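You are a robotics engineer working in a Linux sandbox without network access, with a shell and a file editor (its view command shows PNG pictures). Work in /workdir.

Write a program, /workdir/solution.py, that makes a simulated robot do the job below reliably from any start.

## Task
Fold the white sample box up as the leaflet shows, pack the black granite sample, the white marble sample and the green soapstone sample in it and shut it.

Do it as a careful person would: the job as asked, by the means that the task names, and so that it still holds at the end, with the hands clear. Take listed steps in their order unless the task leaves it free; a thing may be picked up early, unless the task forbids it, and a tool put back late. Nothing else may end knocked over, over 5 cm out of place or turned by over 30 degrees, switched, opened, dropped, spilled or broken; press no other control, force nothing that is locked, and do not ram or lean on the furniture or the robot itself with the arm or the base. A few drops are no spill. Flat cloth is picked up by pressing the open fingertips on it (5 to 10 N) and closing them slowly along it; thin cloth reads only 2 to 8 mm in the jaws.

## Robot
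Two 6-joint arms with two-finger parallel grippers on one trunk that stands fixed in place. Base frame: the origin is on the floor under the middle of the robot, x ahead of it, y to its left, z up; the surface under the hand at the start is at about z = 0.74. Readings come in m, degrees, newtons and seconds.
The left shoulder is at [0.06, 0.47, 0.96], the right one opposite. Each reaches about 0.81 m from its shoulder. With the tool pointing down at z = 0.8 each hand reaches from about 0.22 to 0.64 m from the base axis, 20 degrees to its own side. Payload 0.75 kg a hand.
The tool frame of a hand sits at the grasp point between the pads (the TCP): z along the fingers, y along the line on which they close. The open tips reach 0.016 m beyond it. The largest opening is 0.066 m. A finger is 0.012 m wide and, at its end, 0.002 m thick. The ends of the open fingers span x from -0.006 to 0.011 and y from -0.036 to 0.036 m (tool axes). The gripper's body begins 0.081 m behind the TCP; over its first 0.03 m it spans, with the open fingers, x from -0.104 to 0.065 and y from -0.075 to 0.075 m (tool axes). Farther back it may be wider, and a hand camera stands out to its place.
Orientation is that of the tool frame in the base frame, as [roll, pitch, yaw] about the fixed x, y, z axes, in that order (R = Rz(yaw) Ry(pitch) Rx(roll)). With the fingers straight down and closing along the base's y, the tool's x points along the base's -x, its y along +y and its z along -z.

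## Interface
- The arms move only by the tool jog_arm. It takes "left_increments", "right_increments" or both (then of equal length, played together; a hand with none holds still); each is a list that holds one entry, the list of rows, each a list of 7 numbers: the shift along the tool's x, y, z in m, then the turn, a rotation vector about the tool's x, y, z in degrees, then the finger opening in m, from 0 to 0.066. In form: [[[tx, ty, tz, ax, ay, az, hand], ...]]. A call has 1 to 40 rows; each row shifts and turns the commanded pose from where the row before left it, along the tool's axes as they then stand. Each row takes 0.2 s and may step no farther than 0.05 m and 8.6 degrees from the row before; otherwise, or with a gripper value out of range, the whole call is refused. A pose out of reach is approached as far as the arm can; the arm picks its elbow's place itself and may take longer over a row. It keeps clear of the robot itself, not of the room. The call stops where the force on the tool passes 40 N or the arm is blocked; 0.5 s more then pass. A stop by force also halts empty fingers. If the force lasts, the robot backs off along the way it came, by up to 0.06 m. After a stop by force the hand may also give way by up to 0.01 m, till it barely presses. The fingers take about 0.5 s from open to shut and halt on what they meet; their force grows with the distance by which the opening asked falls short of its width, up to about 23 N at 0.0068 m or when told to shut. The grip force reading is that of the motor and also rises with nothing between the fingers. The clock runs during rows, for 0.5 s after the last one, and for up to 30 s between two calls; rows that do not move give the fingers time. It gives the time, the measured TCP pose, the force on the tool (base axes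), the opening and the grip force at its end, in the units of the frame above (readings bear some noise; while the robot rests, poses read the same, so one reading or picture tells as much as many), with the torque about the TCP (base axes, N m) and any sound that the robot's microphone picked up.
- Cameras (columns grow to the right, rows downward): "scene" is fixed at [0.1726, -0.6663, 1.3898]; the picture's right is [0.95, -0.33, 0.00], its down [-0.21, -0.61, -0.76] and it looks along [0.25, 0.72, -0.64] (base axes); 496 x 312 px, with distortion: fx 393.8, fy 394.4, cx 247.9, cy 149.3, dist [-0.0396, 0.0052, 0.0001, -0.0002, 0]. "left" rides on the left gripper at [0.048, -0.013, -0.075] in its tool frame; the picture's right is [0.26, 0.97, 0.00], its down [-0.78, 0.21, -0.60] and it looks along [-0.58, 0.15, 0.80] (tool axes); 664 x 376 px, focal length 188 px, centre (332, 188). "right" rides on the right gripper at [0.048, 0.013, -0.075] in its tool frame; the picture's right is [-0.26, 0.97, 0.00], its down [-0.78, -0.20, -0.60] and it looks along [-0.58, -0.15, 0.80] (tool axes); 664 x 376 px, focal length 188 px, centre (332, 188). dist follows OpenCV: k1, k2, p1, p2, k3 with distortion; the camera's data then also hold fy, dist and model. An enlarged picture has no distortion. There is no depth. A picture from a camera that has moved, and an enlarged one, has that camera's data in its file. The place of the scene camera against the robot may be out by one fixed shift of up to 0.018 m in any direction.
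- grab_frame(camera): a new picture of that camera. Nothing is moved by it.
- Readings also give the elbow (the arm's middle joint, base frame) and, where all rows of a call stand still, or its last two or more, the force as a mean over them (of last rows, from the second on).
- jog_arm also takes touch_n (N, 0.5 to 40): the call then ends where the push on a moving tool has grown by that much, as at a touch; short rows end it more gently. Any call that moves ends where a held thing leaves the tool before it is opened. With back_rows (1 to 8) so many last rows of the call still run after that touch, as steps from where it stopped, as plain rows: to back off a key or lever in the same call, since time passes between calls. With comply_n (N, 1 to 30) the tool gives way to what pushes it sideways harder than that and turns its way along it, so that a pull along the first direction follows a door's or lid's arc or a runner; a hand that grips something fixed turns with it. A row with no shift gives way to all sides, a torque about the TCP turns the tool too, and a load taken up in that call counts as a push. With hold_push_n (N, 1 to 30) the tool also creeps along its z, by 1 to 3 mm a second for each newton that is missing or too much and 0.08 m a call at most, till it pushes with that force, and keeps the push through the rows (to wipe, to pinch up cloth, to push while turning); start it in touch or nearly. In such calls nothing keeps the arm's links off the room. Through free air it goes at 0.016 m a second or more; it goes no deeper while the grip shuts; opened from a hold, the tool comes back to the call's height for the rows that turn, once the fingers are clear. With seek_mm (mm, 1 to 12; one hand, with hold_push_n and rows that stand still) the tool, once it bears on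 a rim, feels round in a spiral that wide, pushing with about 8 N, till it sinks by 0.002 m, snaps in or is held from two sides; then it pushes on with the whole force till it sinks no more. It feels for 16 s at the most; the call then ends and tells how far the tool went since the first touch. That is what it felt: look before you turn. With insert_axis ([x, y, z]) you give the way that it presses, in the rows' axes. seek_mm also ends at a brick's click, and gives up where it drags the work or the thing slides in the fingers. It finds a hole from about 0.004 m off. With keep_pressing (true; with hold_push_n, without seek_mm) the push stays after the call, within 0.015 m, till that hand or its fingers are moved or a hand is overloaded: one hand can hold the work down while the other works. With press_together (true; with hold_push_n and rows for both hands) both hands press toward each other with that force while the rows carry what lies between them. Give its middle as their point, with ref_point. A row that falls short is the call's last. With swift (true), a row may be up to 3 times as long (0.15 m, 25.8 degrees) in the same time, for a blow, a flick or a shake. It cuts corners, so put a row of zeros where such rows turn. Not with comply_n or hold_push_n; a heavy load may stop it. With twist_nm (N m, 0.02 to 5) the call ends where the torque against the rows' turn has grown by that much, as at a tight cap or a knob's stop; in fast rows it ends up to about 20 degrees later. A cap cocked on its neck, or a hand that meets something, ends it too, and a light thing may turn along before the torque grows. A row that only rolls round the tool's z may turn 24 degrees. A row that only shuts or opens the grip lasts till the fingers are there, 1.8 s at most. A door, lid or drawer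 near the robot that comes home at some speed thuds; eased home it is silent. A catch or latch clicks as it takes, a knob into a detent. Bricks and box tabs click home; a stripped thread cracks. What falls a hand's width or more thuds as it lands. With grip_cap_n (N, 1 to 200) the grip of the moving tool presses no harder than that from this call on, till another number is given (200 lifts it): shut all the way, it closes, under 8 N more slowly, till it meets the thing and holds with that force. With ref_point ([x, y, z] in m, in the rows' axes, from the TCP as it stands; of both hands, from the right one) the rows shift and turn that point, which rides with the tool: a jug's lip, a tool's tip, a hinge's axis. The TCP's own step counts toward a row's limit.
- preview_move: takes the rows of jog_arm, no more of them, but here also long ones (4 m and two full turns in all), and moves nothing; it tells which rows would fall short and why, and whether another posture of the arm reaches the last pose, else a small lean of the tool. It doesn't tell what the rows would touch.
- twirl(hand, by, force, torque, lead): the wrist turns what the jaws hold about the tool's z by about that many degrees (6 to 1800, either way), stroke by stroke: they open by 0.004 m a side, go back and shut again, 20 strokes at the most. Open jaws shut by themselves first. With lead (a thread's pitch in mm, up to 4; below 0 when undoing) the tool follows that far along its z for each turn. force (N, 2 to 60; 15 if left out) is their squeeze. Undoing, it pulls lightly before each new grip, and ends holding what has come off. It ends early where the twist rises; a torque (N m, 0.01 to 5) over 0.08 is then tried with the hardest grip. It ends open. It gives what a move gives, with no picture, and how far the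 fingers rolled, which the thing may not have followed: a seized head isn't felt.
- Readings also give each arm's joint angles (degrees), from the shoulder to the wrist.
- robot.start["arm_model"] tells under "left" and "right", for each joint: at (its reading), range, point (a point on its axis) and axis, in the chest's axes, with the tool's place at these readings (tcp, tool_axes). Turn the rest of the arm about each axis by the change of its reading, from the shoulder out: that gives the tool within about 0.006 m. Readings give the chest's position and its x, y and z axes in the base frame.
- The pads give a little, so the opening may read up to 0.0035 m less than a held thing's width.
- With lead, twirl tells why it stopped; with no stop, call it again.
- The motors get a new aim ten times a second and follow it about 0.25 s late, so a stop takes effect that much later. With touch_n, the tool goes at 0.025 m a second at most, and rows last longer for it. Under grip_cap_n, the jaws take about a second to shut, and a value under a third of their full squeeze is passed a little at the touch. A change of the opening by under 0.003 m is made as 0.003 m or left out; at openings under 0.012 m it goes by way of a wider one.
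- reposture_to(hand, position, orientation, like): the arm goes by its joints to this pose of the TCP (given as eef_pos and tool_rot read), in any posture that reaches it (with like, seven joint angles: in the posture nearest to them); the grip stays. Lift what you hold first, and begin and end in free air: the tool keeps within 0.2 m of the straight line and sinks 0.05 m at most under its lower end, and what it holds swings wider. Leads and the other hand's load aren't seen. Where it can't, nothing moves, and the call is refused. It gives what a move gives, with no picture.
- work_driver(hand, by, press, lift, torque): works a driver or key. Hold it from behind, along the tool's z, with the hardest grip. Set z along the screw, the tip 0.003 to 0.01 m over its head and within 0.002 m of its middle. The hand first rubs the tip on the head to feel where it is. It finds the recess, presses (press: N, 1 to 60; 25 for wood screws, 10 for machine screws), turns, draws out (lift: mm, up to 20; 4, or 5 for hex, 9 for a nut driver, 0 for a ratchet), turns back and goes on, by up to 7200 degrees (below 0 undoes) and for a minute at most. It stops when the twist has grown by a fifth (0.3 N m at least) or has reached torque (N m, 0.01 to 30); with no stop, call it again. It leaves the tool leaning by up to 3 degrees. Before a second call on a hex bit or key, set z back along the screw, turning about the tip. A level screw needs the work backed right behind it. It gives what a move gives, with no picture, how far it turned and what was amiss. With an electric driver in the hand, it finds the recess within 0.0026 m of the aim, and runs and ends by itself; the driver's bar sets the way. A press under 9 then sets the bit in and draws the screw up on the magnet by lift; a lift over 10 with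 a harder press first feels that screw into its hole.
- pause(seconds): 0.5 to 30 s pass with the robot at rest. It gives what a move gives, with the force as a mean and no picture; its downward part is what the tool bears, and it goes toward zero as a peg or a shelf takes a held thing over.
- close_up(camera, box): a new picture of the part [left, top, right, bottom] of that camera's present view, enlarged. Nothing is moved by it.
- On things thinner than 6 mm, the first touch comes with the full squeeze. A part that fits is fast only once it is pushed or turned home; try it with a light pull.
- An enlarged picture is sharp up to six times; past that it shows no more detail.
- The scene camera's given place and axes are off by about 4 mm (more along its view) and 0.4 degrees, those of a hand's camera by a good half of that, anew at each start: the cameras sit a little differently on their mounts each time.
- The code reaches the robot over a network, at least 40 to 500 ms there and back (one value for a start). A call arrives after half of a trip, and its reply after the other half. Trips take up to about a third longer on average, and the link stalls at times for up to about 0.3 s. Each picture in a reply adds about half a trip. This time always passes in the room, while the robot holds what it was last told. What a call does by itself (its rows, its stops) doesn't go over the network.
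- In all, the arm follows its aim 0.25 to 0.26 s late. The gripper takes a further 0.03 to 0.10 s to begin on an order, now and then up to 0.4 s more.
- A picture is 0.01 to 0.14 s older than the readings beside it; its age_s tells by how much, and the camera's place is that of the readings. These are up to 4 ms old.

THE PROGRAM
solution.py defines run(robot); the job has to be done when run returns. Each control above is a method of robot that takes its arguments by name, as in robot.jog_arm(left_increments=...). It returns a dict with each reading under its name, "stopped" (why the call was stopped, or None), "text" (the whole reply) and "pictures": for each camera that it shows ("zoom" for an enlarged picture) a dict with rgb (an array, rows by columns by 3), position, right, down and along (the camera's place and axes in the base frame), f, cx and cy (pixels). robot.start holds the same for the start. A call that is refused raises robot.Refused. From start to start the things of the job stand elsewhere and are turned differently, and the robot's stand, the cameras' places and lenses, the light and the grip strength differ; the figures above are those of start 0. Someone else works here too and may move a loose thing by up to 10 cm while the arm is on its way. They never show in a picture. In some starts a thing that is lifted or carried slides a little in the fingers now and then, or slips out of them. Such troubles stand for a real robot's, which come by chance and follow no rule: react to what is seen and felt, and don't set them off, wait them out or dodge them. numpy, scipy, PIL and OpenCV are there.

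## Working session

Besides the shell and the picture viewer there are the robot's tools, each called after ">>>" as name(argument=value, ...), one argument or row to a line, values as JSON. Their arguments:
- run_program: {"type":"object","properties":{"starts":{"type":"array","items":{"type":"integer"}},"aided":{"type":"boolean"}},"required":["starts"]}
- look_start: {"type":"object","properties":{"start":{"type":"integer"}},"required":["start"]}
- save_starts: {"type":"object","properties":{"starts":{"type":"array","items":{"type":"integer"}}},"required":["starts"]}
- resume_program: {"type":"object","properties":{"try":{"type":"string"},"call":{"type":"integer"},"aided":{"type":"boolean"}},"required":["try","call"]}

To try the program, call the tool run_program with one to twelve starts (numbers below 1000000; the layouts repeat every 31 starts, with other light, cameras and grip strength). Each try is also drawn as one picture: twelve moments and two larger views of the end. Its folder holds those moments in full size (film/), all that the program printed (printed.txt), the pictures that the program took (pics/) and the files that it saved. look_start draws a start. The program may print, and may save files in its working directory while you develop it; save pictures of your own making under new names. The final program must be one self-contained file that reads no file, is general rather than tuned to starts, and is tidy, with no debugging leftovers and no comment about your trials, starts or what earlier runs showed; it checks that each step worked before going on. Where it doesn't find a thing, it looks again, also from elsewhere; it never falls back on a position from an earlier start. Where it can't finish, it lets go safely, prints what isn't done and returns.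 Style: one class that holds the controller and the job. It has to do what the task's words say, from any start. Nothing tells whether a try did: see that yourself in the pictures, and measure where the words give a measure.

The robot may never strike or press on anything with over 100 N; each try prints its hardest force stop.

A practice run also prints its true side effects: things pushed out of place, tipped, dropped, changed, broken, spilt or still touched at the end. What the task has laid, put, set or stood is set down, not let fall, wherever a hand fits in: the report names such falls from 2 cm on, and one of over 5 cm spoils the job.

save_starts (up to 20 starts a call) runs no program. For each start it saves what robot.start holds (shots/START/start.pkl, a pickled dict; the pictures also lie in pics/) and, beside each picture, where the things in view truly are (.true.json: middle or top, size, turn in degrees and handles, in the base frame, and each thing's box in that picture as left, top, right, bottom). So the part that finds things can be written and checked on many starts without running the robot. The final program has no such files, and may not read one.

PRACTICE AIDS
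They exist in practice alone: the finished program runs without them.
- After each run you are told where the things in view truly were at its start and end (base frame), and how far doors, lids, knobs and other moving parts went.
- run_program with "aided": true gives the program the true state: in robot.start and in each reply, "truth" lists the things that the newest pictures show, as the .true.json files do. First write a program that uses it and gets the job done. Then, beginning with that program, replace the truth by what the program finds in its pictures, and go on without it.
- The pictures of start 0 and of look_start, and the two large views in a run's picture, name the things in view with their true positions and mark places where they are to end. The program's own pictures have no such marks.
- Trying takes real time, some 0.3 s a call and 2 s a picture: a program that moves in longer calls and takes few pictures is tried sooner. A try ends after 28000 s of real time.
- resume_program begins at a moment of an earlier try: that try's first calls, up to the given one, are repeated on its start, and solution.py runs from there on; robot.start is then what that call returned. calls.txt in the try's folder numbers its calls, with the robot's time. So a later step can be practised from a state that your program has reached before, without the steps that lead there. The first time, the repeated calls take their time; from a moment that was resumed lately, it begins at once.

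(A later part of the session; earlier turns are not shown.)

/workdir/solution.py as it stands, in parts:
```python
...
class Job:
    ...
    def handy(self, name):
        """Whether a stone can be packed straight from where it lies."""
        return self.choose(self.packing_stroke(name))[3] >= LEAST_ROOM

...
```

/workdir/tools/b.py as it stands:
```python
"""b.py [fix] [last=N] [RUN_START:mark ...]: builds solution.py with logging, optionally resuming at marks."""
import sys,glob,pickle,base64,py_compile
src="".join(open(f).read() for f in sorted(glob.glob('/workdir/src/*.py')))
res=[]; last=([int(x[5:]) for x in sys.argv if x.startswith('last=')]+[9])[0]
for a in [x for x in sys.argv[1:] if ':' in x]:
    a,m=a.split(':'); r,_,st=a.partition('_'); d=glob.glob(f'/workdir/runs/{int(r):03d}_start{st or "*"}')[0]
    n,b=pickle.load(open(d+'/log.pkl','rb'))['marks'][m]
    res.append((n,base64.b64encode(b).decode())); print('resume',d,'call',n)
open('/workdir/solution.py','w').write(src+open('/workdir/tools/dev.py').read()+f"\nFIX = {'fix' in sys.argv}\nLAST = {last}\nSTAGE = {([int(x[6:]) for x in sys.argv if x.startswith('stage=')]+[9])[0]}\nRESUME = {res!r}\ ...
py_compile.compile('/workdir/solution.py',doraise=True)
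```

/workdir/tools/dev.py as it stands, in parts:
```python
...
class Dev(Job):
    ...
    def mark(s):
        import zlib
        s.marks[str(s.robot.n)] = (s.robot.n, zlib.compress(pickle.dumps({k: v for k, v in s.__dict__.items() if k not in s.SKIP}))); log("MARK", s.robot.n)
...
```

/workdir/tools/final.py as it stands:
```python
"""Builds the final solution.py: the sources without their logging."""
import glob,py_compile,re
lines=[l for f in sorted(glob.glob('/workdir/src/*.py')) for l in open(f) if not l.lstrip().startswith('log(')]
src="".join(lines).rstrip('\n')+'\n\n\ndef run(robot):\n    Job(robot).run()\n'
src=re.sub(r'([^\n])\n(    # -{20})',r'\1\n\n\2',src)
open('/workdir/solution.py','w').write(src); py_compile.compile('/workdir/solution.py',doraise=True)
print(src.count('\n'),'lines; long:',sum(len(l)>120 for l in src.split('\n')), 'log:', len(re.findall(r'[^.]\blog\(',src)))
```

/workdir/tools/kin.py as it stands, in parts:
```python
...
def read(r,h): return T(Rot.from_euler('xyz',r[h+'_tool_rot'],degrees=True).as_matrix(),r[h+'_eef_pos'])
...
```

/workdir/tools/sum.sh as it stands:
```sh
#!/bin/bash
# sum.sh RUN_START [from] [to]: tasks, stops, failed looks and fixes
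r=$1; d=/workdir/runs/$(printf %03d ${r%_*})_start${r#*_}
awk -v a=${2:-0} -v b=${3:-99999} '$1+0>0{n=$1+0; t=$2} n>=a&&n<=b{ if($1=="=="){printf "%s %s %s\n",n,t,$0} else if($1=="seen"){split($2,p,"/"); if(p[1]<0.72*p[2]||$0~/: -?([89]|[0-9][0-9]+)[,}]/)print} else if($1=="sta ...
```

```bash
cd /workdir; cat tools/dev.py
```

```text
import pickle
np.set_printoptions(precision=1, suppress=True, linewidth=200)
SHORT = {"front": "front wall", "top": "wall top", "inner": "inner wall", "back": "back wall", "lid": "lid", "flap": "lid flap"}
for _e, _w in (("R", "right"), ("L", "left")):
    SHORT.update({"side" + _e: _w + " side", "front ear" + _e: _w + " front ear", "back ear" + _e: _w + " back ear", "wing" + _e: _w + " lid wing"})


LOG = open("log.txt", "w")
def log(*a): print(*a, file=LOG, flush=True)


class Spy:
    def __init__(s, robot):
        s.r, s.start, s.Refused, s.n, s.truth, s.job, s.last = robot, robot.start, robot.Refused, 0, {}, None, {}
        s.rec = []; s.keep(robot.start)
    def keep(s, r):
        s.fresh = set()
        for t in r.get("truth") or []:
            s.truth[t["name"]] = t; s.fresh.add(t["name"])
        if "t" in r: s.t = r["t"]
    def __getattr__(s, name):
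        def call(**k):
            r = getattr(s.r, name)(**k); s.n += 1; s.keep(r)
            import sys
            f, who = sys._getframe(1), []
            while f and len(who) < 2:
                if f.f_code.co_name not in ("play", "move_both", "move", "sweep_through", "take", "run", "<module>", "<dictcomp>", "<listcomp>"): who.append((f.f_code.co_name, f.f_lineno))
                f = f.f_back
            o = f"{s.n} t{s.t:.0f} " + (f"{who[1][0]}:{who[1][1]} {who[0][0]}" if len(who) > 1 else "")
            j = s.job
            for h in HANDS:
                if h + "_increments" in k and j is not None:
                    back = np.linalg.inv(j.box()); q = j.solve(h, j.read_pose(r, h))[0]
                    tip = carry(back @ j.true_chain(h, q)[0], TIP); want = carry(back @ j.true_chain(h, j.goal[h])[0], TIP)
                    s.rec.append(dict(n=s.n, h=h, q=q, cmd=j.solve(h, j.command[h])[0], goal=j.goal[h].copy(), load=j.load[h].copy(), head=j.heading[h].copy(), band=j.band[h].copy(), F=r[h + "_wrist_force"], M=r[h + "_moment"], stopped=r["stopped"], gap=r[h + "_finger_gap"], grip=r[h + "_grip_force"]))
                    fm = lambda v: ",".join("%.0f" % x for x in v)
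                    o += f" {h[0].upper()} tip {fm(tip / MM)} miss {fm((tip - want) / MM)} F {fm(back[:3, :3] @ r[h + '_wrist_force'])} g{r[h + '_finger_gap'] / MM:.1f}"
            if "camera" in k: o += " " + k["camera"]
            now = {n: s.truth["white sample box " + w]["now"] for n, w in SHORT.items() if "white sample box " + w in s.fresh}
            o += "".join(f" {n}={v:.1f}" for n, v in now.items() if abs(v - s.last.get(n, 0)) > .8)
            s.last.update({n: v for n, v in now.items() if abs(v - s.last.get(n, 0)) > .8})
            b = s.truth.get("white sample box")
            if b and (b["centre"][:2], b["yaw"], b["tilt"]) != s.last.get("box"):
                s.last["box"] = (b["centre"][:2], b["yaw"], b["tilt"]); o += f" box {b['centre'][0] * 1e3:.0f},{b['centre'][1] * 1e3:.0f},{b['yaw'] % 360:.0f}" + (f" tilt{b['tilt']}" if b["tilt"] else "")
            extra = [l for l in r["text"].split("\n") if l and l != "taken" and not l.startswith(("left_", "right_", "chest", "t:", "stops so far", "left joints", "right joints"))]
            log(o, ("!! " + " | ".join(extra)[:200]) if extra else "")
            return r
        return call


class Dev(Job):
    SKIP = ("robot", "views", "reply", "marks", "edges", "skin", "corners", "blind")
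    def __init__(s, robot):
        s.views, s.marks, s.stage = [], {}, 0
        super().__init__(Spy(robot)); s.robot.job = s
    def true_folds(s):
        return {n: s.robot.truth["white sample box " + w]["now"] for n, w in SHORT.items() if "white sample box " + w in s.robot.fresh}
    def true_box(s):
        b = s.robot.truth.get("white sample box")
        return b and (b["centre"], b["yaw"], b["tilt"])
    def take(s, hand):
        p = s.robot.grab_frame(camera=hand)["pictures"][hand]
        import cv2
        s.views.append(dict(n=s.robot.n, view=dict({k: v for k, v in p.items() if k != "rgb"}, hand=hand, png=cv2.imencode(".png", p["rgb"])[1]), state=s.state.copy(), cov=s.cov.astype("f4"), truth=s.true_folds(), box=s.true_box(), joints=dict(s.joints), gaps={h: s.opening(h) for h in HANDS}, clicks=s.clicks, stones=dict(s.stones), leaflet=s.leaflet, tstones={n: s.robot.truth.get(w) for n, w in STONES.items()}))
        return s.prepare(hand, p)
    def errors(s):
        t = s.true_box()
        if not t: return np.zeros(3), {}
        e = np.r_[(s.state[BOX_AT:BOX_AT + 2] - t[0][:2]) / MM, (s.state[BOX_AT + 2] / DEG - t[1] + 180) % 360 - 180]
        return e, {n: round(s.fold(n) - a) for n, a in s.true_folds().items() if abs(s.fold(n) - a) > 2.5}
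    def observe(s, v, *a):
        a, b = super().observe(v, *a)
        log("   seen %d/%d" % ((a & b).sum(), a.sum()), "v%d" % (len(s.views) - 1), *s.errors())
        return a, b
    def fit_box(s, view, outcomes=({},), *a, **k):
        s.views[-1].setdefault("fit", (s.state.copy(), s.cov.astype("f4"), outcomes, a))
        return super().fit_box(view, outcomes, *a, **k)
    def spot_stone(s, view, name, within=None):
        ok = super().spot_stone(view, name, within); t = s.robot.truth.get(STONES[name])
        if t and ok: p = s.stones[name]; log("     stone err", (p[:3, 3] - t["centre"]) / MM, round((np.arctan2(p[1, 0], p[0, 0]) / DEG - t["yaw"]) % 180 - 90))
        return ok
    def survey(s, hand, *o, **k):
        super().survey(hand, *o, **k)
        e, f = s.errors(); f = {n: d for n, d in f.items() if abs(d) > 8 and not (n in FRONT_EARS and s.fold("top") > 30) and not (n in ("top", "inner") and abs(f.get("top", 0) + f.get("inner", 0)) < 8)}
        if FIX and (f or np.hypot(*e[:2]) > 15):
            log("FIX", e, f); print("FIX", s.robot.n, e, f)
            for n in f: s.expect(n, s.true_folds()[n], 1)
            if np.hypot(*e[:2]) > 15: s.state[BOX_AT:BOX_AT + 3] -= e * (MM, MM, DEG); s.doubt_box(.002, .01)
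        log("   folds", {n: round(s.fold(n)) for n in NAMES if abs(s.fold(n)) > 2})
    def work(s, *tasks):
        def marked(step):
            def go(tries):
                s.note(s.robot.pause(seconds=.5)); s.mark(); return step(tries)
            return go
        super().work(*[(a, b, marked(c)) for a, b, c in tasks])
    def mark(s):
        import zlib
        s.marks[str(s.robot.n)] = (s.robot.n, zlib.compress(pickle.dumps({k: v for k, v in s.__dict__.items() if k not in s.SKIP}))); log("MARK", s.robot.n)
    def stages(s):
        def staged(k, f):
            def go(): s.stage = k; f()
            return go
        return [(w, staged(k, f)) for k, (w, f) in enumerate(super().stages())][s.stage:LAST if s.robot.start["t"] > 1 or not RESUME else 9]
    def dump(s):
        pickle.dump(dict(start={k: v for k, v in s.robot.start.items()}, views=s.views, rec=s.robot.rec, marks=s.marks, wood=s.wood), open("log.pkl", "wb"))


def run(robot, kind=Dev):
    import base64, zlib, time
    if RESUME and robot.start["t"] > 1:
        job = kind.__new__(kind)
        saved = [(n, pickle.loads(zlib.decompress(base64.b64decode(b)))) for n, b in RESUME]
        n, d = min(saved, key=lambda e: sum(np.abs(Job.read_pose(robot.start, h) - e[1]["command"][h]).sum() for h in HANDS))
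        job.cramped, job.dice, job.whim, job.glimpses = [], np.random.default_rng(0), 0., {}; job.__dict__.update(d); job.stage = min(job.stage, STAGE)
        job.robot, job.views, job.marks, job.edges, job.skin, job.corners = Spy(robot), [], {}, job.model_edges(), job.model_skin(), job.model_corners()
        job.robot.n, job.reply, job.robot.job = n, robot.start, job
        job.blind = {h: job.finger_mask(dict(hand=h, grey=np.zeros((376, 664)), focal=188., centre=np.array([331.5, 187.5]))) for h in HANDS}
    else:
        job = kind(robot)
    try:
        job.run()
        job.robot.pause(seconds=5); job.robot.grab_frame(camera="scene"); log("END", job.true_folds(), "cpu %.0f" % time.process_time())
    finally:
        job.dump()
    return job
```

```bash
cd /workdir; python3 - <<'E'
s=open('tools/dev.py').read()
if 'FETCH' not in s:
    s=s.replace("    def mark(s):","    def handy(s, name):\n        return False if FETCH else super().handy(name)\n    def mark(s):")
    open('tools/dev.py','w').write(s)
s=open('tools/b.py').read()
if 'FETCH' not in s:
    s=s.replace("\\nLAST = ","\\nFETCH = {'fetch' in sys.argv}\\nLAST = ")
    open('tools/b.py','w').write(s)
E
python3 tools/b.py fetch stage=4 67_193:391 67_214:374 67_194:353 67_182:310 65_128:395; tail -c 300 solution.py | head -c 100; grep -n "^FETCH" solution.py
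```

```text
resume /workdir/runs/067_start193 call 391
resume /workdir/runs/067_start214 call 374
resume /workdir/runs/067_start194 call 353
resume /workdir/runs/067_start182 call 310
resume /workdir/runs/065_start128 call 395
SU1gNtim8eP9eGrUj9/+cz5x/JdPkwOcxH+uROJx3HxDR/bcSA83vrjqtODpb8EPGRLmOnvYpsZxnfcN3F69+fCecIEJxWediVv92600:FETCH = True
```

>>> resume_program(
  try="067_start214",
  call=374,
  aided=true,
)

```text
start 214: the program ran to its end; ended at 1319 s after 175 calls; force stops 0; side effects: none; picture: runs/070_start214/film.png
truly, at the start (base frame, m): white sample box middle [0.41, 0.052, 0.741], turned 164.0 degrees; black granite sample middle [0.392, 0.321, 0.749], turned -93.0 degrees; white sample box inside top [0.41, 0.051, 0.743], turned 164.0 degrees; white marble sample middle [0.498, 0.381, 0.749], turned -33.0 degrees; green soapstone sample middle [0.378, -0.281, 0.749], turned 163.0 degrees; white sample box lid middle [0.359, -0.124, 0.741], turned to -0.0 degrees (shut 90.0, open 0.0); white sample box back wall middle [0.384, -0.038, 0.741], turned to -0.0 degrees (shut 90.0, open 0.0); white sample box right lid wing middle [0.239, -0.092, 0.741], turned to 0.0 degrees (shut 90.0, open 0.0); white sample box right back ear middle [0.256, 0.0, 0.741], turned to 0.0 degrees (shut 90.0, open 0.0); white sample box lid flap middle [0.335, -0.205, 0.741], turned to 0.0 degrees (shut 90.0, open 0.0); white sample box left lid wing middle [0.477, -0.161, 0.741], turned to 0.0 degrees (shut 90.0, open 0.0); white sample box left back ear middle [0.513, -0.075, 0.741], turned to 0.0 degrees (shut 90.0, open 0.0); white sample box right side middle [0.282, 0.09, 0.741], turned to 0.0 degrees (shut 90.0, open 0.0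); white sample box left side middle [0.539, 0.015, 0.741], turned to 0.0 degrees (shut 90.0, open 0.0); white sample box right front ear middle [0.309, 0.183, 0.741], turned to -0.0 degrees (shut 90.0, open 0.0); white sample box front wall middle [0.437, 0.143, 0.741], turned to -0.0 degrees (shut 90.0, open 0.0)
truly, at the end (base frame, m): white sample box inside top [0.426, 0.042, 0.743], turned -159.0 degrees; white sample box wall top middle [0.401, 0.107, 0.787], turned to 89.0 degrees (shut 90.0, open 0.0); white sample box front wall middle [0.399, 0.11, 0.764], turned to 89.3 degrees (shut 90.0, open 0.0); white sample box inner wall middle [0.402, 0.103, 0.765], turned to 90.1 degrees (shut 90.0, open 0.0); white sample box lid flap middle [0.403, 0.1, 0.762], turned to 87.1 degrees (shut 90.0, open 0.0); white sample box right back ear middle [0.371, -0.052, 0.764], turned to 89.6 degrees (shut 90.0, open 0.0); white sample box lid middle [0.428, 0.038, 0.783], turned to 93.0 degrees (shut 90.0, open 0.0); white sample box left lid wing middle [0.524, 0.078, 0.766], turned to 100.6 degrees (shut 90.0, open 0.0); white sample box left side middle [0.53, 0.084, 0.764], turned to 89.5 degrees (shut 90.0, open 0.0); white sample box right lid wing middle [0.33, 0.002, 0.766], turned to 100.0 degrees (shut 90.0, open 0.0); white sample box right side middle [0.322, 0.002, 0.764], turned to 89.5 degrees (shut 90.0, open 0.0); white sample box back wall middle [0.452, -0.024, 0.764], turned to 89.8 degrees (shut 90.0, open 0.0)
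truly, parts that move: white sample box lid turns from 90 (shut) to 0 (open) degrees: -0 at the start, -1.6 to 93 on the way, 93 at the end; white sample box back wall turns from 90 (shut) to 0 (open) degrees: -0 at the start, -0.2 to 90.7 on the way, 89.8 at the end; white sample box right lid wing turns from 90 (shut) to 0 (open) degrees: 0 at the start, 0 to 172 on the way, 100 at the end; white sample box right back ear turns from 90 (shut) to 0 (open) degrees: 0 at the start, -78.5 to 172 on the way, 89.6 at the end; white sample box lid flap turns from 90 (shut) to 0 (open) degrees: 0 at the start, 0 to 133.3 on the way, 87.1 at the end; white sample box left lid wing turns from 90 (shut) to 0 (open) degrees: 0 at the start, 0 to 172 on the way, 100.6 at the end; white sample box left back ear turns from 90 (shut) to 0 (open) degrees: 0 at the start, -77.2 to 172 on the way, 89.5 at the end; white sample box right side turns from 90 (shut) to 0 (open) degrees: 0 at the start, 0 to 160.8 on the way, 89.5 at the end
The box is folded, packed and shut.
```

```bash
cd /workdir; bash tools/sum.sh 70_214 | cut -c1-160 | grep -v "^ seen" | head -50; cat src/00_head.py
```

```text
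 == place the box 0; 375 t926 == crease the flap 0; 386 t959 == place the box 0;
 station [462.8 105.1 168.7] [420. 50. 201.] 4.36 4.83
399 t997 == fetch the black granite sample 0;
 stone err [-3. 3. 0.] -1
413 t1020 == pack the black granite sample 0;
 stone err [-1.5 2. 0. ] 0
428 t1048 == fetch the white marble sample 0;
 stone err [-2. 2. 0.] -1
440 t1075 == pack the white marble sample 0;
 stone err [-2. 0.5 0. ] 0
454 t1097 == fetch the green soapstone sample 0;
 stone err [-2. 2. 0.] 0
466 t1122 == pack the green soapstone sample 0;
 stone err [-2. 1.5 0. ] 0
483 t1152 == lift the lid 0; 497 t1184 == shut the lid 0;
END {front: 89.3, top: 89.0, inner: 90.1, back: 89.8, lid: 93.0, flap: 87.1, sideR: 89.5, sideL: 89.5, wingL: 100.6} cpu 31
"""Folds a roll-end mailer box from its flat blank, packs three stone samples in it and shuts it."""

import collections
import contextlib
import itertools

import cv2
import numpy as np
from scipy.ndimage import uniform_filter
from scipy.spatial import ConvexHull
from scipy.spatial.transform import Rotation

MM = 0.001
DEG = np.pi / 180
TABLE = 0.74
CARD = 3 * MM
STONE = np.array([75, 50, 18]) * MM
STONE_WEIGHT = 1.8
STONES = {"black": "black granite sample", "white": "white marble sample", "green": "green soapstone sample"}
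LEAFLET, LEAFLET_SLOPE = np.array([0.42, 0.297]), 63 * DEG
HANDS = ("left", "right")
OTHER = {"left": "right", "right": "left"}
EX, EY, EZ = np.eye(3)
DOWN = np.diag([-1.0, 1.0, -1.0])

# The arms: links, joint stiffness (N m / rad) and the half width of each joint's friction band.
MIRROR = {"left": -1.0, "right": 1.0}
UPPER_ARM, UPPER_ARM_BEND, FOREARM, WRIST_TO_TCP = 0.30585, 11.23 * DEG, 0.3, 0.1998
JOINTS = [0, 1, 3, 4, 5, 6]
STIFFNESS = np.array([72.0, 280.0, 230.0, 52.0, 52.0, 22.0])
FRICTION_BAND = np.array([0.3, 0.7, 0.45, 0.2, 0.15, 0.3]) * DEG
OPEN = 0.066
TIP = np.array([4.5, 0.0, 16.0]) * MM
MOUNT = {"left": ([47.7, -12.65, -75.0], [-31.16, -24.0, 72.44]),
         "right": ([47.7, 12.65, -75.0], [-25.68, -33.39, 100.79])}

# The shape of a hand in its tool frame, in mm: blocks by their corners, and a finger by its
# half width and its thickness at several distances from its end. The robot's own body is a slab,
# and walls may stand at the ends of the table.
HAND_BLOCKS = (((-20, -75, -106), (30, 75, -76)), ((30, -34, -95), (65, 34, -69)),
               ((-106, -22, -145), (-20, 22, -97)), ((-32, -36, -220), (36, 36, -100)))
FINGER = ((0, 5, 2), (20, 12, 10), (40, 19, 19), (58, 28, 25), (74, 30, 25))
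BODY_FRONT, BODY_TOP, TABLE_END = 0.185, 0.87, 0.63

# The blank in mm, lying flat: x along the box, y toward the lid. R is the side at +x, L the side at -x.
# Each panel: parent, a point of its crease, the crease's axis, its outline and which edges of that are not cut.
PANELS = {
    "base": (None, (0, 0), (1, 0), [(-111.5, -71.5), (111.5, -71.5), (111.5, 71.5), (-111.5, 71.5)], (0, 1, 2, 3)),
    "front": ("base", (0, -71.5), (-1, 0),
              [(-111.5, -71.5), (111.5, -71.5), (113, -76), (113, -116.5), (-113, -116.5), (-113, -76)], (0, 3)),
    "top": ("front", (0, -116.5), (-1, 0),
            [(-108.6, -116.5), (108.6, -116.5), (108.6, -123.4), (-108.6, -123.4)], (0, 2)),
    "inner": ("top", (0, -123.4), (-1, 0),
              [(-108.6, -123.4), (108.6, -123.4), (106, -166.5), (79, -166.5), (77, -169.5), (46, -169.5),
               (44, -166.5), (-44, -166.5), (-46, -169.5), (-77, -169.5), (-79, -166.5), (-106, -166.5)], (0,)),
    "back": ("base", (0, 71.5), (1, 0), [(-111.5, 71.5), (111.5, 71.5), (111.5, 116.6), (-111.5, 116.6)], (0, 2)),
    "lid": ("back", (0, 116.6), (1, 0),
            [(-107.3, 116.6), (107.3, 116.6), (107.3, 249.8), (-107.3, 249.8)], (0, 1, 2, 3)),
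    "flap": ("lid", (0, 249.8), (1, 0), [(-102.3, 249.8), (102.3, 249.8), (90.8, 286.3), (-90.8, 286.3)], (0,)),
}
for _end, _s in (("R", 1), ("L", -1)):
    for _name, _parent, _pivot, _axis, _outline, _uncut in (
            ("side", "base", (111.5, 0), (0, -_s),
             [(111.5, 68.2), (111.5, -68.2), (156.6, -68.2), (156.6, 68.2)], (0, 1, 3)),
            ("front ear", "side" + _end, (135, -68.2), (-1, 0),
             [(114.9, -68.2), (154.8, -68.2), (154.8, -105.5), (144.8, -126), (114.9, -126)], (0,)),
            ("back ear", "side" + _end, (135, 68.2), (1, 0),
             [(114.9, 68.2), (154.8, 68.2), (154.8, 100.5), (145, 119.5), (114.9, 119.5)], (0,)),
            ("wing", "lid", (107.3, 183), (0, -_s),
             [(107.3, 242.7), (107.3, 122.5), (114.5, 124), (120.3, 128), (127, 135), (135, 147), (143.7, 163),
              (143.7, 228)], (0,))):
        PANELS[_name + _end] = (_parent, (_s * _pivot[0], _pivot[1]), _axis,
                                [(_s * x, y) for x, y in _outline], _uncut)
NAMES = list(PANELS)
SIDES, WINGS = ("sideL", "sideR"), ("wingL", "wingR")
FRONT_EARS, BACK_EARS = ("front earR", "front earL"), ("back earL", "back earR")
WIDTH = {name: width * MM for name, width in (("sideR", 45.1), ("sideL", 45.1), ("front", 45.0), ("inner", 43.1),
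                                              ("wingR", 36.4), ("wingL", 36.4), ("flap", 36.5))}
ALONG = {"sideR": (0, 25, -25, 50, -50), "sideL": (0, 25, -25, 50, -50), "inner": (0, 22, -22, 92, -92),
         "wingR": (12, 32, -8), "wingL": (-12, -32, 8), "flap": (0, 35, -35, 70, -70)}
KIND = {name: name.rstrip("LR") for name in NAMES}
FOLD_RANGE = {"side": (0, 125), "front ear": (-80, 150), "back ear": (-80, 150), "front": (0, 95), "top": (0, 100),
              "inner": (0, 115), "back": (0, 95), "lid": (0, 105), "wing": (0, 130), "flap": (0, 130)}
LOCKED = {"front": 89.5, "top": 82, "inner": 97, **dict.fromkeys(SIDES + FRONT_EARS, 89.5)}
UNBENT, HALF_BENT = dict(front=47, top=4, inner=10), dict(front=50, top=40, inner=15)
SPRUNG, TUCKED = dict(front=50, top=52, inner=52), dict(front=89.5)
PINCH_PUSH, PINCH_BIAS, PINCH_GRIP = 23.0, 6.0, 15.0
OVERBEND = {"side": 169, "wing": 174, "flap": 135, "front ear": 158, "back ear": 146, "held ear": 178}
HOOK_DEPTH, HOOK_PUSH = 11 * MM, 5.0

# Strokes: the force that holds the card down, the roll and opening of a hooking hand, and the range of clearances.
HOLD_DOWN, HOOK_ROLL, HOOK_GAP = 22.0, -6.0, 0.045
LEAST_ROOM, AMPLE = -2 * MM, 8 * MM
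TUCK_ROLL, SLIDING_GRIP = 4.0, 17.0
DRAG_LEAD = np.array([15 * MM, 15 * MM, 6 * DEG])
LID_AJAR, LID_LEVER = 67.0, 62 * MM
BERTHS, CARRY = (-62, 0, 62), 70 * MM
MOST_TRIES = 6
BENEFIT = 800     # square millimetres of card that the likeliest outcome of a stroke is credited with

# Where the estimated quantities lie in the state vector.
ARM_AT = {"left": 0, "right": 15}     # six joint offsets, camera shift, camera turn, shift of the stand
SHAKE_AT, BOX_AT, FOLD_AT = 30, 36, 39
STATE_SIZE = FOLD_AT + len(NAMES)

Route = collections.namedtuple("Route", "cost length room stops poses")


class Trouble(Exception):
    """A step cannot be done as things stand."""


class Upset(Trouble):
    """A stroke went wrong, but may be tried again after a new look."""


class Slip(Upset):
    """A move was stopped because what lay between the fingers has left them."""


def turn(vector):
    """The rotation matrix of a rotation vector."""
    return cv2.Rodrigues(np.array(vector, float))[0]


def turn_vector(matrix):
    """The rotation vector of a rotation matrix."""
    return Rotation.from_matrix(matrix).as_rotvec()


def frame(axes=np.eye(3), origin=(0, 0, 0)):
    """The 4 x 4 pose with these axes and this origin."""
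    pose = np.eye(4)
    pose[:3, :3], pose[:3, 3] = axes, origin
    return pose


def raised(poses, height):
    """Poses moved straight up."""
    poses = np.array(poses)
    poses[..., 2, 3] += height
    return poses


def carry(pose, points):
    """Points given in a frame, in that frame's parent."""
    return np.asarray(points) @ pose[:3, :3].T + pose[:3, 3]


def unit(vector):
    return np.asarray(vector, float) / (np.linalg.norm(vector, axis=-1, keepdims=True) + 1e-12)


def between(a, b, share):
    """The pose a share of the way from a to b."""
    return frame(a[:3, :3] @ turn(share * turn_vector(a[:3, :3].T @ b[:3, :3])),
                 a[:3, 3] + share * (b[:3, 3] - a[:3, 3]))


def cuboid(low, high):
    """The corners of a block."""
    return np.array(list(itertools.product(*zip(low, high))), float)


def thinned(points, size):
    """One of the points in each cell of a grid."""
    return points[np.unique(np.round(points / size), axis=0, return_index=True)[1]]


def flat_frame(x, y, yaw, z=TABLE):
    """An upright frame at a place on the table."""
    return frame(turn(EZ * yaw), (x, y, z))


def climb(score, start, steps, halvings):
    """A pattern search for the nearest summit of a function: its place and its height."""
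    best, top = np.array(start, float), score(start)
    for scale in 0.5 ** np.arange(halvings + 1):
        moved = True
        while moved:
            moved = False
            for step in scale * np.vstack([np.diag(steps), -np.diag(steps)]):
                value = score(best + step)
                if value > top:
                    best, top, moved = best + step, value, True
    return best, top


def sample(image, pixels, border=cv2.BORDER_REPLICATE):
    """An image's values at pixels that need not be whole."""
    return cv2.remap(image, pixels[..., 0].astype("f4"), pixels[..., 1].astype("f4"), cv2.INTER_LINEAR,
                     borderMode=border)


class Job:
    """The controller of both arms, the estimate of the box, and the steps of the job."""

    def __init__(self, robot):
        self.robot = robot
        start = robot.start
        self.shoulder = {h: np.array(start["arm_model"][h]["point"][1]) + start["chest position"] for h in HANDS}
        self.limits = np.array(start["arm_model"]["left"]["range"])[JOINTS] * DEG
        self.state = np.zeros(STATE_SIZE)
        arm = [1.5 * DEG] * 6 + [3 * MM] * 3 + [0.3 * DEG] * 3 + [1 * MM] * 3
        self.cov = np.diag(np.square(2 * arm + [0] * (STATE_SIZE - SHAKE_AT)))
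        self.joints, self.reply, self.clicks = {}, None, 0
        self.note(start)
        self.command = {h: self.read_pose(start, h) for h in HANDS}
        self.gap = {h: OPEN for h in HANDS}
        self.heading = {h: np.zeros(6) for h in HANDS}
        self.goal = {h: self.joints[h].copy() for h in HANDS}
        self.load = {h: np.zeros(6) for h in HANDS}
        self.band = {h: np.c_[np.zeros(6), FRICTION_BAND] for h in HANDS}
        self.band_cov = {h: np.array([np.diag([(0.4 * DEG) ** 2, (0.4 * w) ** 2]) for w in FRICTION_BAND])
                         for h in HANDS}
        self.seen_at = {h: self.joints[h].copy() for h in HANDS}
        self.edges, self.skin, self.corners = self.model_edges(), self.model_skin(), self.model_corners()
        corners = self.hand_corners(OPEN)
        corners = corners[corners[:, 2] < -0.02]
        self.hull = corners[ConvexHull(corners).vertices]
        self.wood = {h: self.wood_tint(start["pictures"][h]) for h in HANDS}
        self.blind = {h: self.finger_mask(self.prepare(h, start["pictures"][h])) for h in HANDS}
        self.leaflet, self.stones, self.glimpses, self.packed = None, {}, {}, {}
        self.holding, self.first_x, self.cramped = None, None, []
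        self.dice, self.whim = np.random.default_rng(0), 0.0
```

```bash
cd /workdir; python3 tools/wrap.py; python3 tools/final.py; cp solution.py tools/final_071.py; rm -rf src_v71; cp -r src src_v71; python3 -m pyflakes solution.py 2>&1 | head; tail -8 solution.py; grep -n "open(\|pickle\|truth" solution.py | head
```

```text
2462 lines; long: 0 log: 0
python3.13: No module named pyflakes
            print("The box is folded, packed and shut.")
        for hand in HANDS:
            with contextlib.suppress(Trouble):
                self.park(hand)


def run(robot):
    Job(robot).run()
```

>>> run_program(
  starts=[219,220,222,224,226,229,232,235,238,241,244,247],
  aided=false,
)

```text
start 219: the program ran to its end; ended at 1209 s after 466 calls; force stops 1, the hardest at 40 N; side effects: none; picture: runs/071_start219/film.png
truly, at the start (base frame, m): white sample box middle [0.309, -0.001, 0.741], turned 21.0 degrees; black granite sample middle [0.498, 0.301, 0.749], turned 74.0 degrees; white sample box inside top [0.308, 0.001, 0.743], turned 21.0 degrees; white marble sample middle [0.339, 0.364, 0.749], turned -108.0 degrees; green soapstone sample middle [0.312, -0.403, 0.749], turned -26.0 degrees; white sample box inner wall middle [0.362, -0.136, 0.741], turned to -0.0 degrees (shut 90.0, open 0.0); white sample box wall top middle [0.352, -0.113, 0.741], turned to -0.0 degrees (shut 90.0, open 0.0); white sample box front wall middle [0.343, -0.089, 0.741], turned to -0.0 degrees (shut 90.0, open 0.0); white sample box right lid wing middle [0.356, 0.218, 0.741], turned to 0.0 degrees (shut 90.0, open 0.0); white sample box right front ear middle [0.469, -0.042, 0.741], turned to -0.0 degrees (shut 90.0, open 0.0); white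 sample box right back ear middle [0.399, 0.135, 0.741], turned to 0.0 degrees (shut 90.0, open 0.0); white sample box left front ear middle [0.219, -0.14, 0.741], turned to -0.0 degrees (shut 90.0, open 0.0); white sample box lid middle [0.242, 0.17, 0.741], turned to -0.0 degrees (shut 90.0, open 0.0); white sample box right side middle [0.434, 0.048, 0.741], turned to 0.0 degrees (shut 90.0, open 0.0); white sample box lid flap middle [0.211, 0.249, 0.741], turned to 0.0 degrees (shut 90.0, open 0.0); white sample box back wall middle [0.274, 0.087, 0.741], turned to -0.0 degrees (shut 90.0, open 0.0)
truly, at the end (base frame, m): white sample box inside top [0.36, 0.004, 0.743], turned -6.0 degrees; white sample box wall top middle [0.352, -0.066, 0.787], turned to 87.4 degrees (shut 90.0, open 0.0); white sample box front wall middle [0.352, -0.069, 0.764], turned to 89.3 degrees (shut 90.0, open 0.0); white sample box back wall middle [0.368, 0.074, 0.764], turned to 87.5 degrees (shut 90.0, open 0.0); white sample box inner wall middle [0.353, -0.062, 0.765], turned to 91.7 degrees (shut 90.0, open 0.0); white sample box lid flap middle [0.353, -0.058, 0.763], turned to 84.8 degrees (shut 90.0, open 0.0); white sample box lid middle [0.361, 0.009, 0.784], turned to 94.9 degrees (shut 90.0, open 0.0); white sample box left side middle [0.249, 0.015, 0.764], turned to 89.7 degrees (shut 90.0, open 0.0); white sample box right side middle [0.471, -0.011, 0.764], turned to 89.7 degrees (shut 90.0, open 0.0); leaflet middle [0.711, 0.144, 0.873], turned -92.0 degrees
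truly, parts that move: white sample box inner wall turns from 90 (shut) to 0 (open) degrees: -0 at the start, -0.1 to 110.1 on the way, 91.7 at the end; white sample box wall top turns from 90 (shut) to 0 (open) degrees: -0 at the start, -0 to 96.7 on the way, 87.4 at the end; white sample box front wall turns from 90 (shut) to 0 (open) degrees: -0 at the start, -0.1 to 90.7 on the way, 89.3 at the end; white sample box right lid wing turns from 90 (shut) to 0 (open) degrees: 0 at the start, 0 to 172 on the way, 100.4 at the end; white sample box right front ear turns from 90 (shut) to 0 (open) degrees: -0 at the start, -77.7 to 162.7 on the way, 89.6 at the end; white sample box right back ear turns from 90 (shut) to 0 (open) degrees: 0 at the start, -77.7 to 172 on the way, 89.9 at the end; white sample box left front ear turns from 90 (shut) to 0 (open) degrees: -0 at the start, -78.9 to 172 on the way, 89.6 at the end; white sample box lid turns from 90 (shut) to 0 (open) degrees: -0 at the start, -1.7 to 94.9 on the way, 94.9 at the end
The box is folded, packed and shut.

start 220: the program ran to its end; ended at 1331 s after 496 calls; force stops 0; side effects: none; picture: runs/071_start220/film.png
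truly, at the start (base frame, m): white sample box middle [0.405, 0.0, 0.741], turned -9.0 degrees; black granite sample middle [0.312, 0.329, 0.749], turned -43.0 degrees; white sample box inside top [0.405, 0.001, 0.743], turned -9.0 degrees; white marble sample middle [0.494, 0.339, 0.749], turned -98.0 degrees; green soapstone sample middle [0.366, -0.353, 0.749], turned -104.0 degrees; white sample box lid flap middle [0.448, 0.264, 0.741], turned to 0.0 degrees (shut 90.0, open 0.0); white sample box left lid wing middle [0.312, 0.203, 0.741], turned to 0.0 degrees (shut 90.0, open 0.0); white sample box lid middle [0.434, 0.181, 0.741], turned to 0.0 degrees (shut 90.0, open 0.0); white sample box left front ear middle [0.257, -0.074, 0.741], turned to -0.0 degrees (shut 90.0, open 0.0); white sample box left side middle [0.272, 0.021, 0.741], turned to 0.0 degrees (shut 90.0, open 0.0); white sample box front wall middle [0.39, -0.093, 0.741], turned to -0.0 degrees (shut 90.0, open 0.0); white sample box back wall middle [0.42, 0.093, 0.741], turned to -0.0 degrees (shut 90.0, open 0.0); white sample box wall top middle [0.386, -0.119, 0.741], turned to -0.0 degrees (shut 90.0, open 0.0); white sample box left back ear middle [0.288, 0.113, 0.741], turned to 0.0 degrees (shut 90.0, open 0.0); white sample box inner wall middle [0.382, -0.144, 0.741], turned to 0.0 degrees (shut 90.0, open 0.0); white sample box right lid wing middle [0.557, 0.164, 0.741], turned to 0.0 degrees (shut 90.0, open 0.0)
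truly, at the end (base frame, m): white sample box inside top [0.379, 0.0, 0.743], turned 6.0 degrees; white sample box wall top middle [0.387, -0.07, 0.787], turned to 89.4 degrees (shut 90.0, open 0.0); white sample box back wall middle [0.372, 0.07, 0.764], turned to 87.8 degrees (shut 90.0, open 0.0); white sample box front wall middle [0.388, -0.074, 0.764], turned to 89.3 degrees (shut 90.0, open 0.0); white sample box lid flap middle [0.386, -0.062, 0.762], turned to 84.7 degrees (shut 90.0, open 0.0); white sample box lid middle [0.379, 0.005, 0.783], turned to 95.0 degrees (shut 90.0, open 0.0); white sample box left side middle [0.269, -0.015, 0.764], turned to 89.8 degrees (shut 90.0, open 0.0); white sample box left lid wing middle [0.276, -0.009, 0.766], turned to 100.2 degrees (shut 90.0, open 0.0); white sample box right side middle [0.49, 0.01, 0.764], turned to 89.8 degrees (shut 90.0, open 0.0); leaflet middle [0.698, 0.13, 0.873], turned -97.0 degrees
truly, parts that move: white sample box lid flap turns from 90 (shut) to 0 (open) degrees: 0 at the start, 0 to 131.7 on the way, 84.7 at the end; white sample box left lid wing turns from 90 (shut) to 0 (open) degrees: 0 at the start, 0 to 172 on the way, 100.2 at the end; white sample box lid turns from 90 (shut) to 0 (open) degrees: 0 at the start, -1.5 to 95 on the way, 95 at the end; white sample box left front ear turns from 90 (shut) to 0 (open) degrees: -0 at the start, -78.7 to 169 on the way, 89.6 at the end; white sample box left side turns from 90 (shut) to 0 (open) degrees: 0 at the start, 0 to 160.9 on the way, 89.8 at the end; white sample box front wall turns from 90 (shut) to 0 (open) degrees: -0 at the start, -0.1 to 92.2 on the way, 89.3 at the end; white sample box back wall turns from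 90 (shut) to 0 (open) degrees: -0 at the start, -0.5 to 90.7 on the way, 87.8 at the end; white sample box wall top turns from 90 (shut) to 0 (open) degrees: -0 at the start, -0.1 to 97.1 on the way, 89.4 at the end
The box is folded, packed and shut.

start 222: the program ran to its end; ended at 1266 s after 469 calls; force stops 2, the hardest at 40 N; side effects: none; picture: runs/071_start222/film.png
truly, at the start (base frame, m): white sample box middle [0.368, 0.093, 0.741], turned 157.0 degrees; black granite sample middle [0.432, 0.345, 0.749], turned 49.0 degrees; white sample box inside top [0.368, 0.091, 0.743], turned 157.0 degrees; white marble sample middle [0.498, 0.464, 0.749], turned 51.0 degrees; green soapstone sample middle [0.437, -0.265, 0.749], turned 76.0 degrees; white sample box lid middle [0.297, -0.076, 0.741], turned to 0.0 degrees (shut 90.0, open 0.0); white sample box back wall middle [0.332, 0.006, 0.741], turned to -0.0 degrees (shut 90.0, open 0.0); white sample box left lid wing middle [0.411, -0.127, 0.741], turned to 0.0 degrees (shut 90.0, open 0.0); white sample box left back ear middle [0.456, -0.046, 0.741], turned to 0.0 degrees (shut 90.0, open 0.0); white sample box lid flap middle [0.265, -0.154, 0.741], turned to 0.0 degrees (shut 90.0, open 0.0); white sample box right lid wing middle [0.182, -0.031, 0.741], turned to 0.0 degrees (shut 90.0, open 0.0); white sample box inner wall middle [0.425, 0.227, 0.741], turned to 0.0 degrees (shut 90.0, open 0.0); white sample box left side middle [0.492, 0.041, 0.741], turned to 0.0 degrees (shut 90.0, open 0.0); white sample box right back ear middle [0.209, 0.058, 0.741], turned to 0.0 degrees (shut 90.0, open 0.0); white sample box wall top middle [0.415, 0.203, 0.741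], turned to -0.0 degrees (shut 90.0, open 0.0); white sample box right front ear middle [0.282, 0.234, 0.741], turned to -0.0 degrees (shut 90.0, open 0.0)
truly, at the end (base frame, m): white sample box middle [0.363, 0.103, 0.741], turned -152.0 degrees; white sample box inside top [0.364, 0.101, 0.743], turned -152.0 degrees; white sample box wall top middle [0.332, 0.164, 0.787], turned to 89.3 degrees (shut 90.0, open 0.0); white sample box front wall middle [0.33, 0.167, 0.764], turned to 89.3 degrees (shut 90.0, open 0.0); white sample box lid flap middle [0.336, 0.156, 0.763], turned to 84.8 degrees (shut 90.0, open 0.0); white sample box lid middle [0.367, 0.097, 0.784], turned to 94.8 degrees (shut 90.0, open 0.0); white sample box left side middle [0.462, 0.154, 0.764], turned to 89.6 degrees (shut 90.0, open 0.0); white sample box right lid wing middle [0.273, 0.05, 0.767], turned to 99.6 degrees (shut 90.0, open 0.0); white sample box right side middle [0.264, 0.051, 0.764], turned to 89.6 degrees (shut 90.0, open 0.0); white sample box back wall middle [0.397, 0.038, 0.764], turned to 87.4 degrees (shut 90.0, open 0.0)
truly, parts that move: white sample box lid turns from 90 (shut) to 0 (open) degrees: 0 at the start, -1.6 to 94.8 on the way, 94.8 at the end; white sample box back wall turns from 90 (shut) to 0 (open) degrees: -0 at the start, -0.5 to 90.8 on the way, 87.4 at the end; white sample box left lid wing turns from 90 (shut) to 0 (open) degrees: 0 at the start, 0 to 172 on the way, 99.4 at the end; white sample box left back ear turns from 90 (shut) to 0 (open) degrees: 0 at the start, -76.2 to 172 on the way, 89.4 at the end; white sample box lid flap turns from 90 (shut) to 0 (open) degrees: 0 at the start, 0 to 117.3 on the way, 84.8 at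 the end; white sample box right lid wing turns from 90 (shut) to 0 (open) degrees: 0 at the start, 0 to 172 on the way, 99.6 at the end; white sample box inner wall turns from 90 (shut) to 0 (open) degrees: 0 at the start, 0 to 103.2 on the way, 89.8 at the end; white sample box left side turns from 90 (shut) to 0 (open) degrees: 0 at the start, 0 to 160.2 on the way, 89.6 at the end
The box is folded, packed and shut.

start 224: the program ran to its end; ended at 1187 s after 513 calls; force stops 1, the hardest at 40 N; side effects: none; picture: runs/071_start224/film.png
truly, at the start (base frame, m): white sample box middle [0.368, 0.106, 0.741], turned 146.0 degrees; black granite sample middle [0.489, 0.392, 0.749], turned 154.0 degrees; white sample box inside top [0.367, 0.104, 0.743], turned 146.0 degrees; white marble sample middle [0.349, 0.346, 0.749], turned -96.0 degrees; green soapstone sample middle [0.317, -0.328, 0.749], turned 23.0 degrees; white sample box back wall middle [0.314, 0.028, 0.741], turned to -0.0 degrees (shut 90.0, open 0.0); white sample box lid middle [0.264, -0.045, 0.741], turned to -0.0 degrees (shut 90.0, open 0.0); white sample box right front ear middle [0.312, 0.261, 0.741], turned to -0.0 degrees (shut 90.0, open 0.0); white sample box inner wall middle [0.45, 0.226, 0.741], turned to -0.0 degrees (shut 90.0, open 0.0); white sample box lid flap middle [0.216, -0.115, 0.741], turned to 0.0 degrees (shut 90.0, open 0.0); white sample box right lid wing middle [0.16, 0.023, 0.741], turned to 0.0 degrees (shut 90.0, open 0.0); white sample box left lid wing middle [0.365, -0.118, 0.741], turned to 0.0 degrees (shut 90.0, open 0.0); white sample box right back ear middle [0.204, 0.104, 0.741], turned to 0.0 degrees (shut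 90.0, open 0.0); white sample box left back ear middle [0.425, -0.047, 0.741], turned to 0.0 degrees (shut 90.0, open 0.0); white sample box wall top middle [0.436, 0.205, 0.741], turned to -0.0 degrees (shut 90.0, open 0.0); white sample box front wall middle [0.421, 0.184, 0.741], turned to -0.0 degrees (shut 90.0, open 0.0)
truly, at the end (base frame, m): white sample box middle [0.454, 0.058, 0.741], turned 177.0 degrees; white sample box inside top [0.454, 0.056, 0.743], turned 177.0 degrees; white sample box wall top middle [0.457, 0.126, 0.787], turned to 89.7 degrees (shut 90.0, open 0.0); white sample box front wall middle [0.457, 0.13, 0.764], turned to 89.3 degrees (shut 90.0, open 0.0); white sample box inner wall middle [0.457, 0.123, 0.765], turned to 89.4 degrees (shut 90.0, open 0.0); white sample box lid flap middle [0.457, 0.118, 0.762], turned to 84.7 degrees (shut 90.0, open 0.0); white sample box right side middle [0.342, 0.063, 0.764], turned to 89.7 degrees (shut 90.0, open 0.0); white sample box lid middle [0.454, 0.051, 0.783], turned to 95.0 degrees (shut 90.0, open 0.0); white sample box back wall middle [0.451, -0.014, 0.764], turned to 87.8 degrees (shut 90.0, open 0.0); white sample box left side middle [0.565, 0.053, 0.764], turned to 89.7 degrees (shut 90.0, open 0.0)
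truly, parts that move: white sample box back wall turns from 90 (shut) to 0 (open) degrees: -0 at the start, -0.3 to 90.6 on the way, 87.8 at the end; white sample box lid turns from 90 (shut) to 0 (open) degrees: -0 at the start, -1.5 to 95 on the way, 95 at the end; white sample box right front ear turns from 90 (shut) to 0 (open) degrees: -0 at the start, -42.5 to 170 on the way, 89.6 at the end; white sample box inner wall turns from 90 (shut) to 0 (open) degrees: -0 at the start, -0 to 110.3 on the way, 89.4 at the end; white sample box lid flap turns from 90 (shut) to 0 (open) degrees: 0 at the start, 0 to 119.1 on the way, 84.7 at the end; white sample box right lid wing turns from 90 (shut) to 0 (open) degrees: 0 at the start, 0 to 172 on the way, 99.3 at the end; white sample box left lid wing turns from 90 (shut) to 0 (open) degrees: 0 at the start, 0 to 172 on the way, 98.9 at the end; white sample box right back ear turns from 90 (shut) to 0 (open) degrees: 0 at the start, -42.4 to 172 on the way, 91.7 at the end
The box is folded, packed and shut.

start 226: the program ran to its end; ended at 1123 s after 481 calls; force stops 3, the hardest at 40 N; side effects: none; picture: runs/071_start226/film.png
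truly, at the start (base frame, m): white sample box middle [0.417, 0.181, 0.741], turned 170.0 degrees; black granite sample middle [0.429, 0.393, 0.749], turned 86.0 degrees; white sample box inside top [0.417, 0.179, 0.743], turned 170.0 degrees; white marble sample middle [0.576, 0.423, 0.749], turned 166.0 degrees; green soapstone sample middle [0.381, -0.205, 0.749], turned 68.0 degrees; white sample box right lid wing middle [0.263, 0.018, 0.741], turned to 0.0 degrees (shut 90.0, open 0.0); white sample box lid middle [0.386, 0.0, 0.741], turned to -0.0 degrees (shut 90.0, open 0.0); white sample box lid flap middle [0.372, -0.083, 0.741], turned to 0.0 degrees (shut 90.0, open 0.0); white sample box inner wall middle [0.441, 0.324, 0.741], turned to 0.0 degrees (shut 90.0, open 0.0); white sample box wall top middle [0.437, 0.299, 0.741], turned to -0.0 degrees (shut 90.0, open 0.0); white sample box right front ear middle [0.301, 0.299, 0.741], turned to -0.0 degrees (shut 90.0, open 0.0); white sample box front wall middle [0.433, 0.274, 0.741], turned to -0.0 degrees (shut 90.0, open 0.0); white sample box right back ear middle [0.269, 0.111, 0.741], turned to 0.0 degrees (shut 90.0, open 0.0); white sample box back wall middle [0.401, 0.088, 0.741], turned to -0.0 degrees (shut 90.0, open 0.0); white sample box right side middle [0.285, 0.204, 0.741], turned to 0.0 degrees (shut 90.0, open 0.0); white sample box left lid wing middle [0.508, -0.023, 0.741], turned to 0.0 degrees (shut 90.0, open 0.0)
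truly, at the end (base frame, m): white sample box inside top [0.381, 0.104, 0.743], turned -144.0 degrees; white sample box wall top middle [0.34, 0.161, 0.787], turned to 87.9 degrees (shut 90.0, open 0.0); white sample box front wall middle [0.339, 0.164, 0.764], turned to 89.3 degrees (shut 90.0, open 0.0); white sample box inner wall middle [0.343, 0.158, 0.765], turned to 91.1 degrees (shut 90.0, open 0.0); white sample box lid flap middle [0.345, 0.155, 0.762], turned to 86.1 degrees (shut 90.0, open 0.0); white sample box left side middle [0.471, 0.17, 0.764], turned to 89.5 degrees (shut 90.0, open 0.0); white sample box lid middle [0.384, 0.101, 0.783], turned to 93.8 degrees (shut 90.0, open 0.0); white sample box right lid wing middle [0.298, 0.042, 0.766], turned to 98.8 degrees (shut 90.0, open 0.0); white sample box right side middle [0.289, 0.041, 0.764], turned to 89.5 degrees (shut 90.0, open 0.0); white sample box back wall middle [0.422, 0.047, 0.764], turned to 89.0 degrees (shut 90.0, open 0.0); white sample box right back ear middle [0.35, 0.0, 0.764], turned to 89.5 degrees (shut 90.0, open 0.0)
truly, parts that move: white sample box right lid wing turns from 90 (shut) to 0 (open) degrees: 0 at the start, 0 to 172 on the way, 98.8 at the end; white sample box lid turns from 90 (shut) to 0 (open) degrees: -0 at the start, -1.7 to 93.8 on the way, 93.8 at the end; white sample box lid flap turns from 90 (shut) to 0 (open) degrees: 0 at the start, 0 to 125.9 on the way, 86.1 at the end; white sample box inner wall turns from 90 (shut) to 0 (open) degrees: 0 at the start, 0 to 107.8 on the way, 91.1 at the end; white sample box wall top turns from 90 (shut) to 0 (open) degrees: -0 at the start, -0 to 97 on the way, 87.9 at the end; white sample box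 right front ear turns from 90 (shut) to 0 (open) degrees: -0 at the start, -32.8 to 171.8 on the way, 89.6 at the end; white sample box front wall turns from 90 (shut) to 0 (open) degrees: -0 at the start, -0.1 to 93.1 on the way, 89.3 at the end; white sample box right back ear turns from 90 (shut) to 0 (open) degrees: 0 at the start, -32.8 to 172 on the way, 89.5 at the end
The box is folded, packed and shut.

start 229: the program ran to its end; ended at 1248 s after 477 calls; force stops 1, the hardest at 40 N; side effects: none; picture: runs/071_start229/film.png
truly, at the start (base frame, m): white sample box middle [0.39, 0.095, 0.741], turned 156.0 degrees; black granite sample middle [0.523, 0.269, 0.749], turned -42.0 degrees; white sample box inside top [0.389, 0.093, 0.743], turned 156.0 degrees; white marble sample middle [0.372, 0.442, 0.749], turned 45.0 degrees; green soapstone sample middle [0.37, -0.454, 0.749], turned 88.0 degrees; white sample box lid middle [0.317, -0.073, 0.741], turned to -0.0 degrees (shut 90.0, open 0.0); white sample box inner wall middle [0.448, 0.228, 0.741], turned to 0.0 degrees (shut 90.0, open 0.0); white sample box back wall middle [0.352, 0.008, 0.741], turned to -0.0 degrees (shut 90.0, open 0.0); white sample box wall top middle [0.438, 0.205, 0.741], turned to -0.0 degrees (shut 90.0, open 0.0); white sample box left lid wing middle [0.429, -0.126, 0.741], turned to 0.0 degrees (shut 90.0, open 0.0); white sample box front wall middle [0.428, 0.181, 0.741], turned to -0.0 degrees (shut 90.0, open 0.0); white sample box lid flap middle [0.283, -0.151, 0.741], turned to 0.0 degrees (shut 90.0, open 0.0); white sample box left back ear middle [0.475, -0.045, 0.741], turned to 0.0 degrees (shut 90.0, open 0.0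); white sample box right front ear middle [0.306, 0.237, 0.741], turned to -0.0 degrees (shut 90.0, open 0.0); white sample box right lid wing middle [0.202, -0.026, 0.741], turned to 0.0 degrees (shut 90.0, open 0.0); white sample box right back ear middle [0.23, 0.063, 0.741], turned to 0.0 degrees (shut 90.0, open 0.0)
truly, at the end (base frame, m): white sample box inside top [0.38, 0.0, 0.743], turned -166.0 degrees; white sample box wall top middle [0.363, 0.069, 0.787], turned to 89.3 degrees (shut 90.0, open 0.0); white sample box front wall middle [0.362, 0.072, 0.764], turned to 89.3 degrees (shut 90.0, open 0.0); white sample box back wall middle [0.397, -0.068, 0.764], turned to 87.4 degrees (shut 90.0, open 0.0); white sample box lid flap middle [0.365, 0.061, 0.762], turned to 84.2 degrees (shut 90.0, open 0.0); white sample box right side middle [0.271, -0.025, 0.764], turned to 89.7 degrees (shut 90.0, open 0.0); white sample box lid middle [0.381, -0.005, 0.783], turned to 95.4 degrees (shut 90.0, open 0.0); white sample box left side middle [0.487, 0.029, 0.764], turned to 89.7 degrees (shut 90.0, open 0.0)
truly, parts that move: white sample box lid turns from 90 (shut) to 0 (open) degrees: -0 at the start, -1.5 to 95.4 on the way, 95.4 at the end; white sample box inner wall turns from 90 (shut) to 0 (open) degrees: 0 at the start, 0 to 101.9 on the way, 89.8 at the end; white sample box back wall turns from 90 (shut) to 0 (open) degrees: -0 at the start, -0.2 to 90.7 on the way, 87.4 at the end; white sample box wall top turns from 90 (shut) to 0 (open) degrees: -0 at the start, -0 to 96.9 on the way, 89.3 at the end; white sample box left lid wing turns from 90 (shut) to 0 (open) degrees: 0 at the start, 0 to 172 on the way, 99.8 at the end; white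 sample box front wall turns from 90 (shut) to 0 (open) degrees: -0 at the start, -0.1 to 92.7 on the way, 89.3 at the end; white sample box lid flap turns from 90 (shut) to 0 (open) degrees: 0 at the start, 0 to 126.9 on the way, 84.2 at the end; white sample box left back ear turns from 90 (shut) to 0 (open) degrees: 0 at the start, -78 to 172 on the way, 89.5 at the end
The box is folded, packed and shut.

start 232: the program ran to its end; ended at 1386 s after 490 calls; force stops 2, the hardest at 40 N; side effects: none; picture: runs/071_start232/film.png
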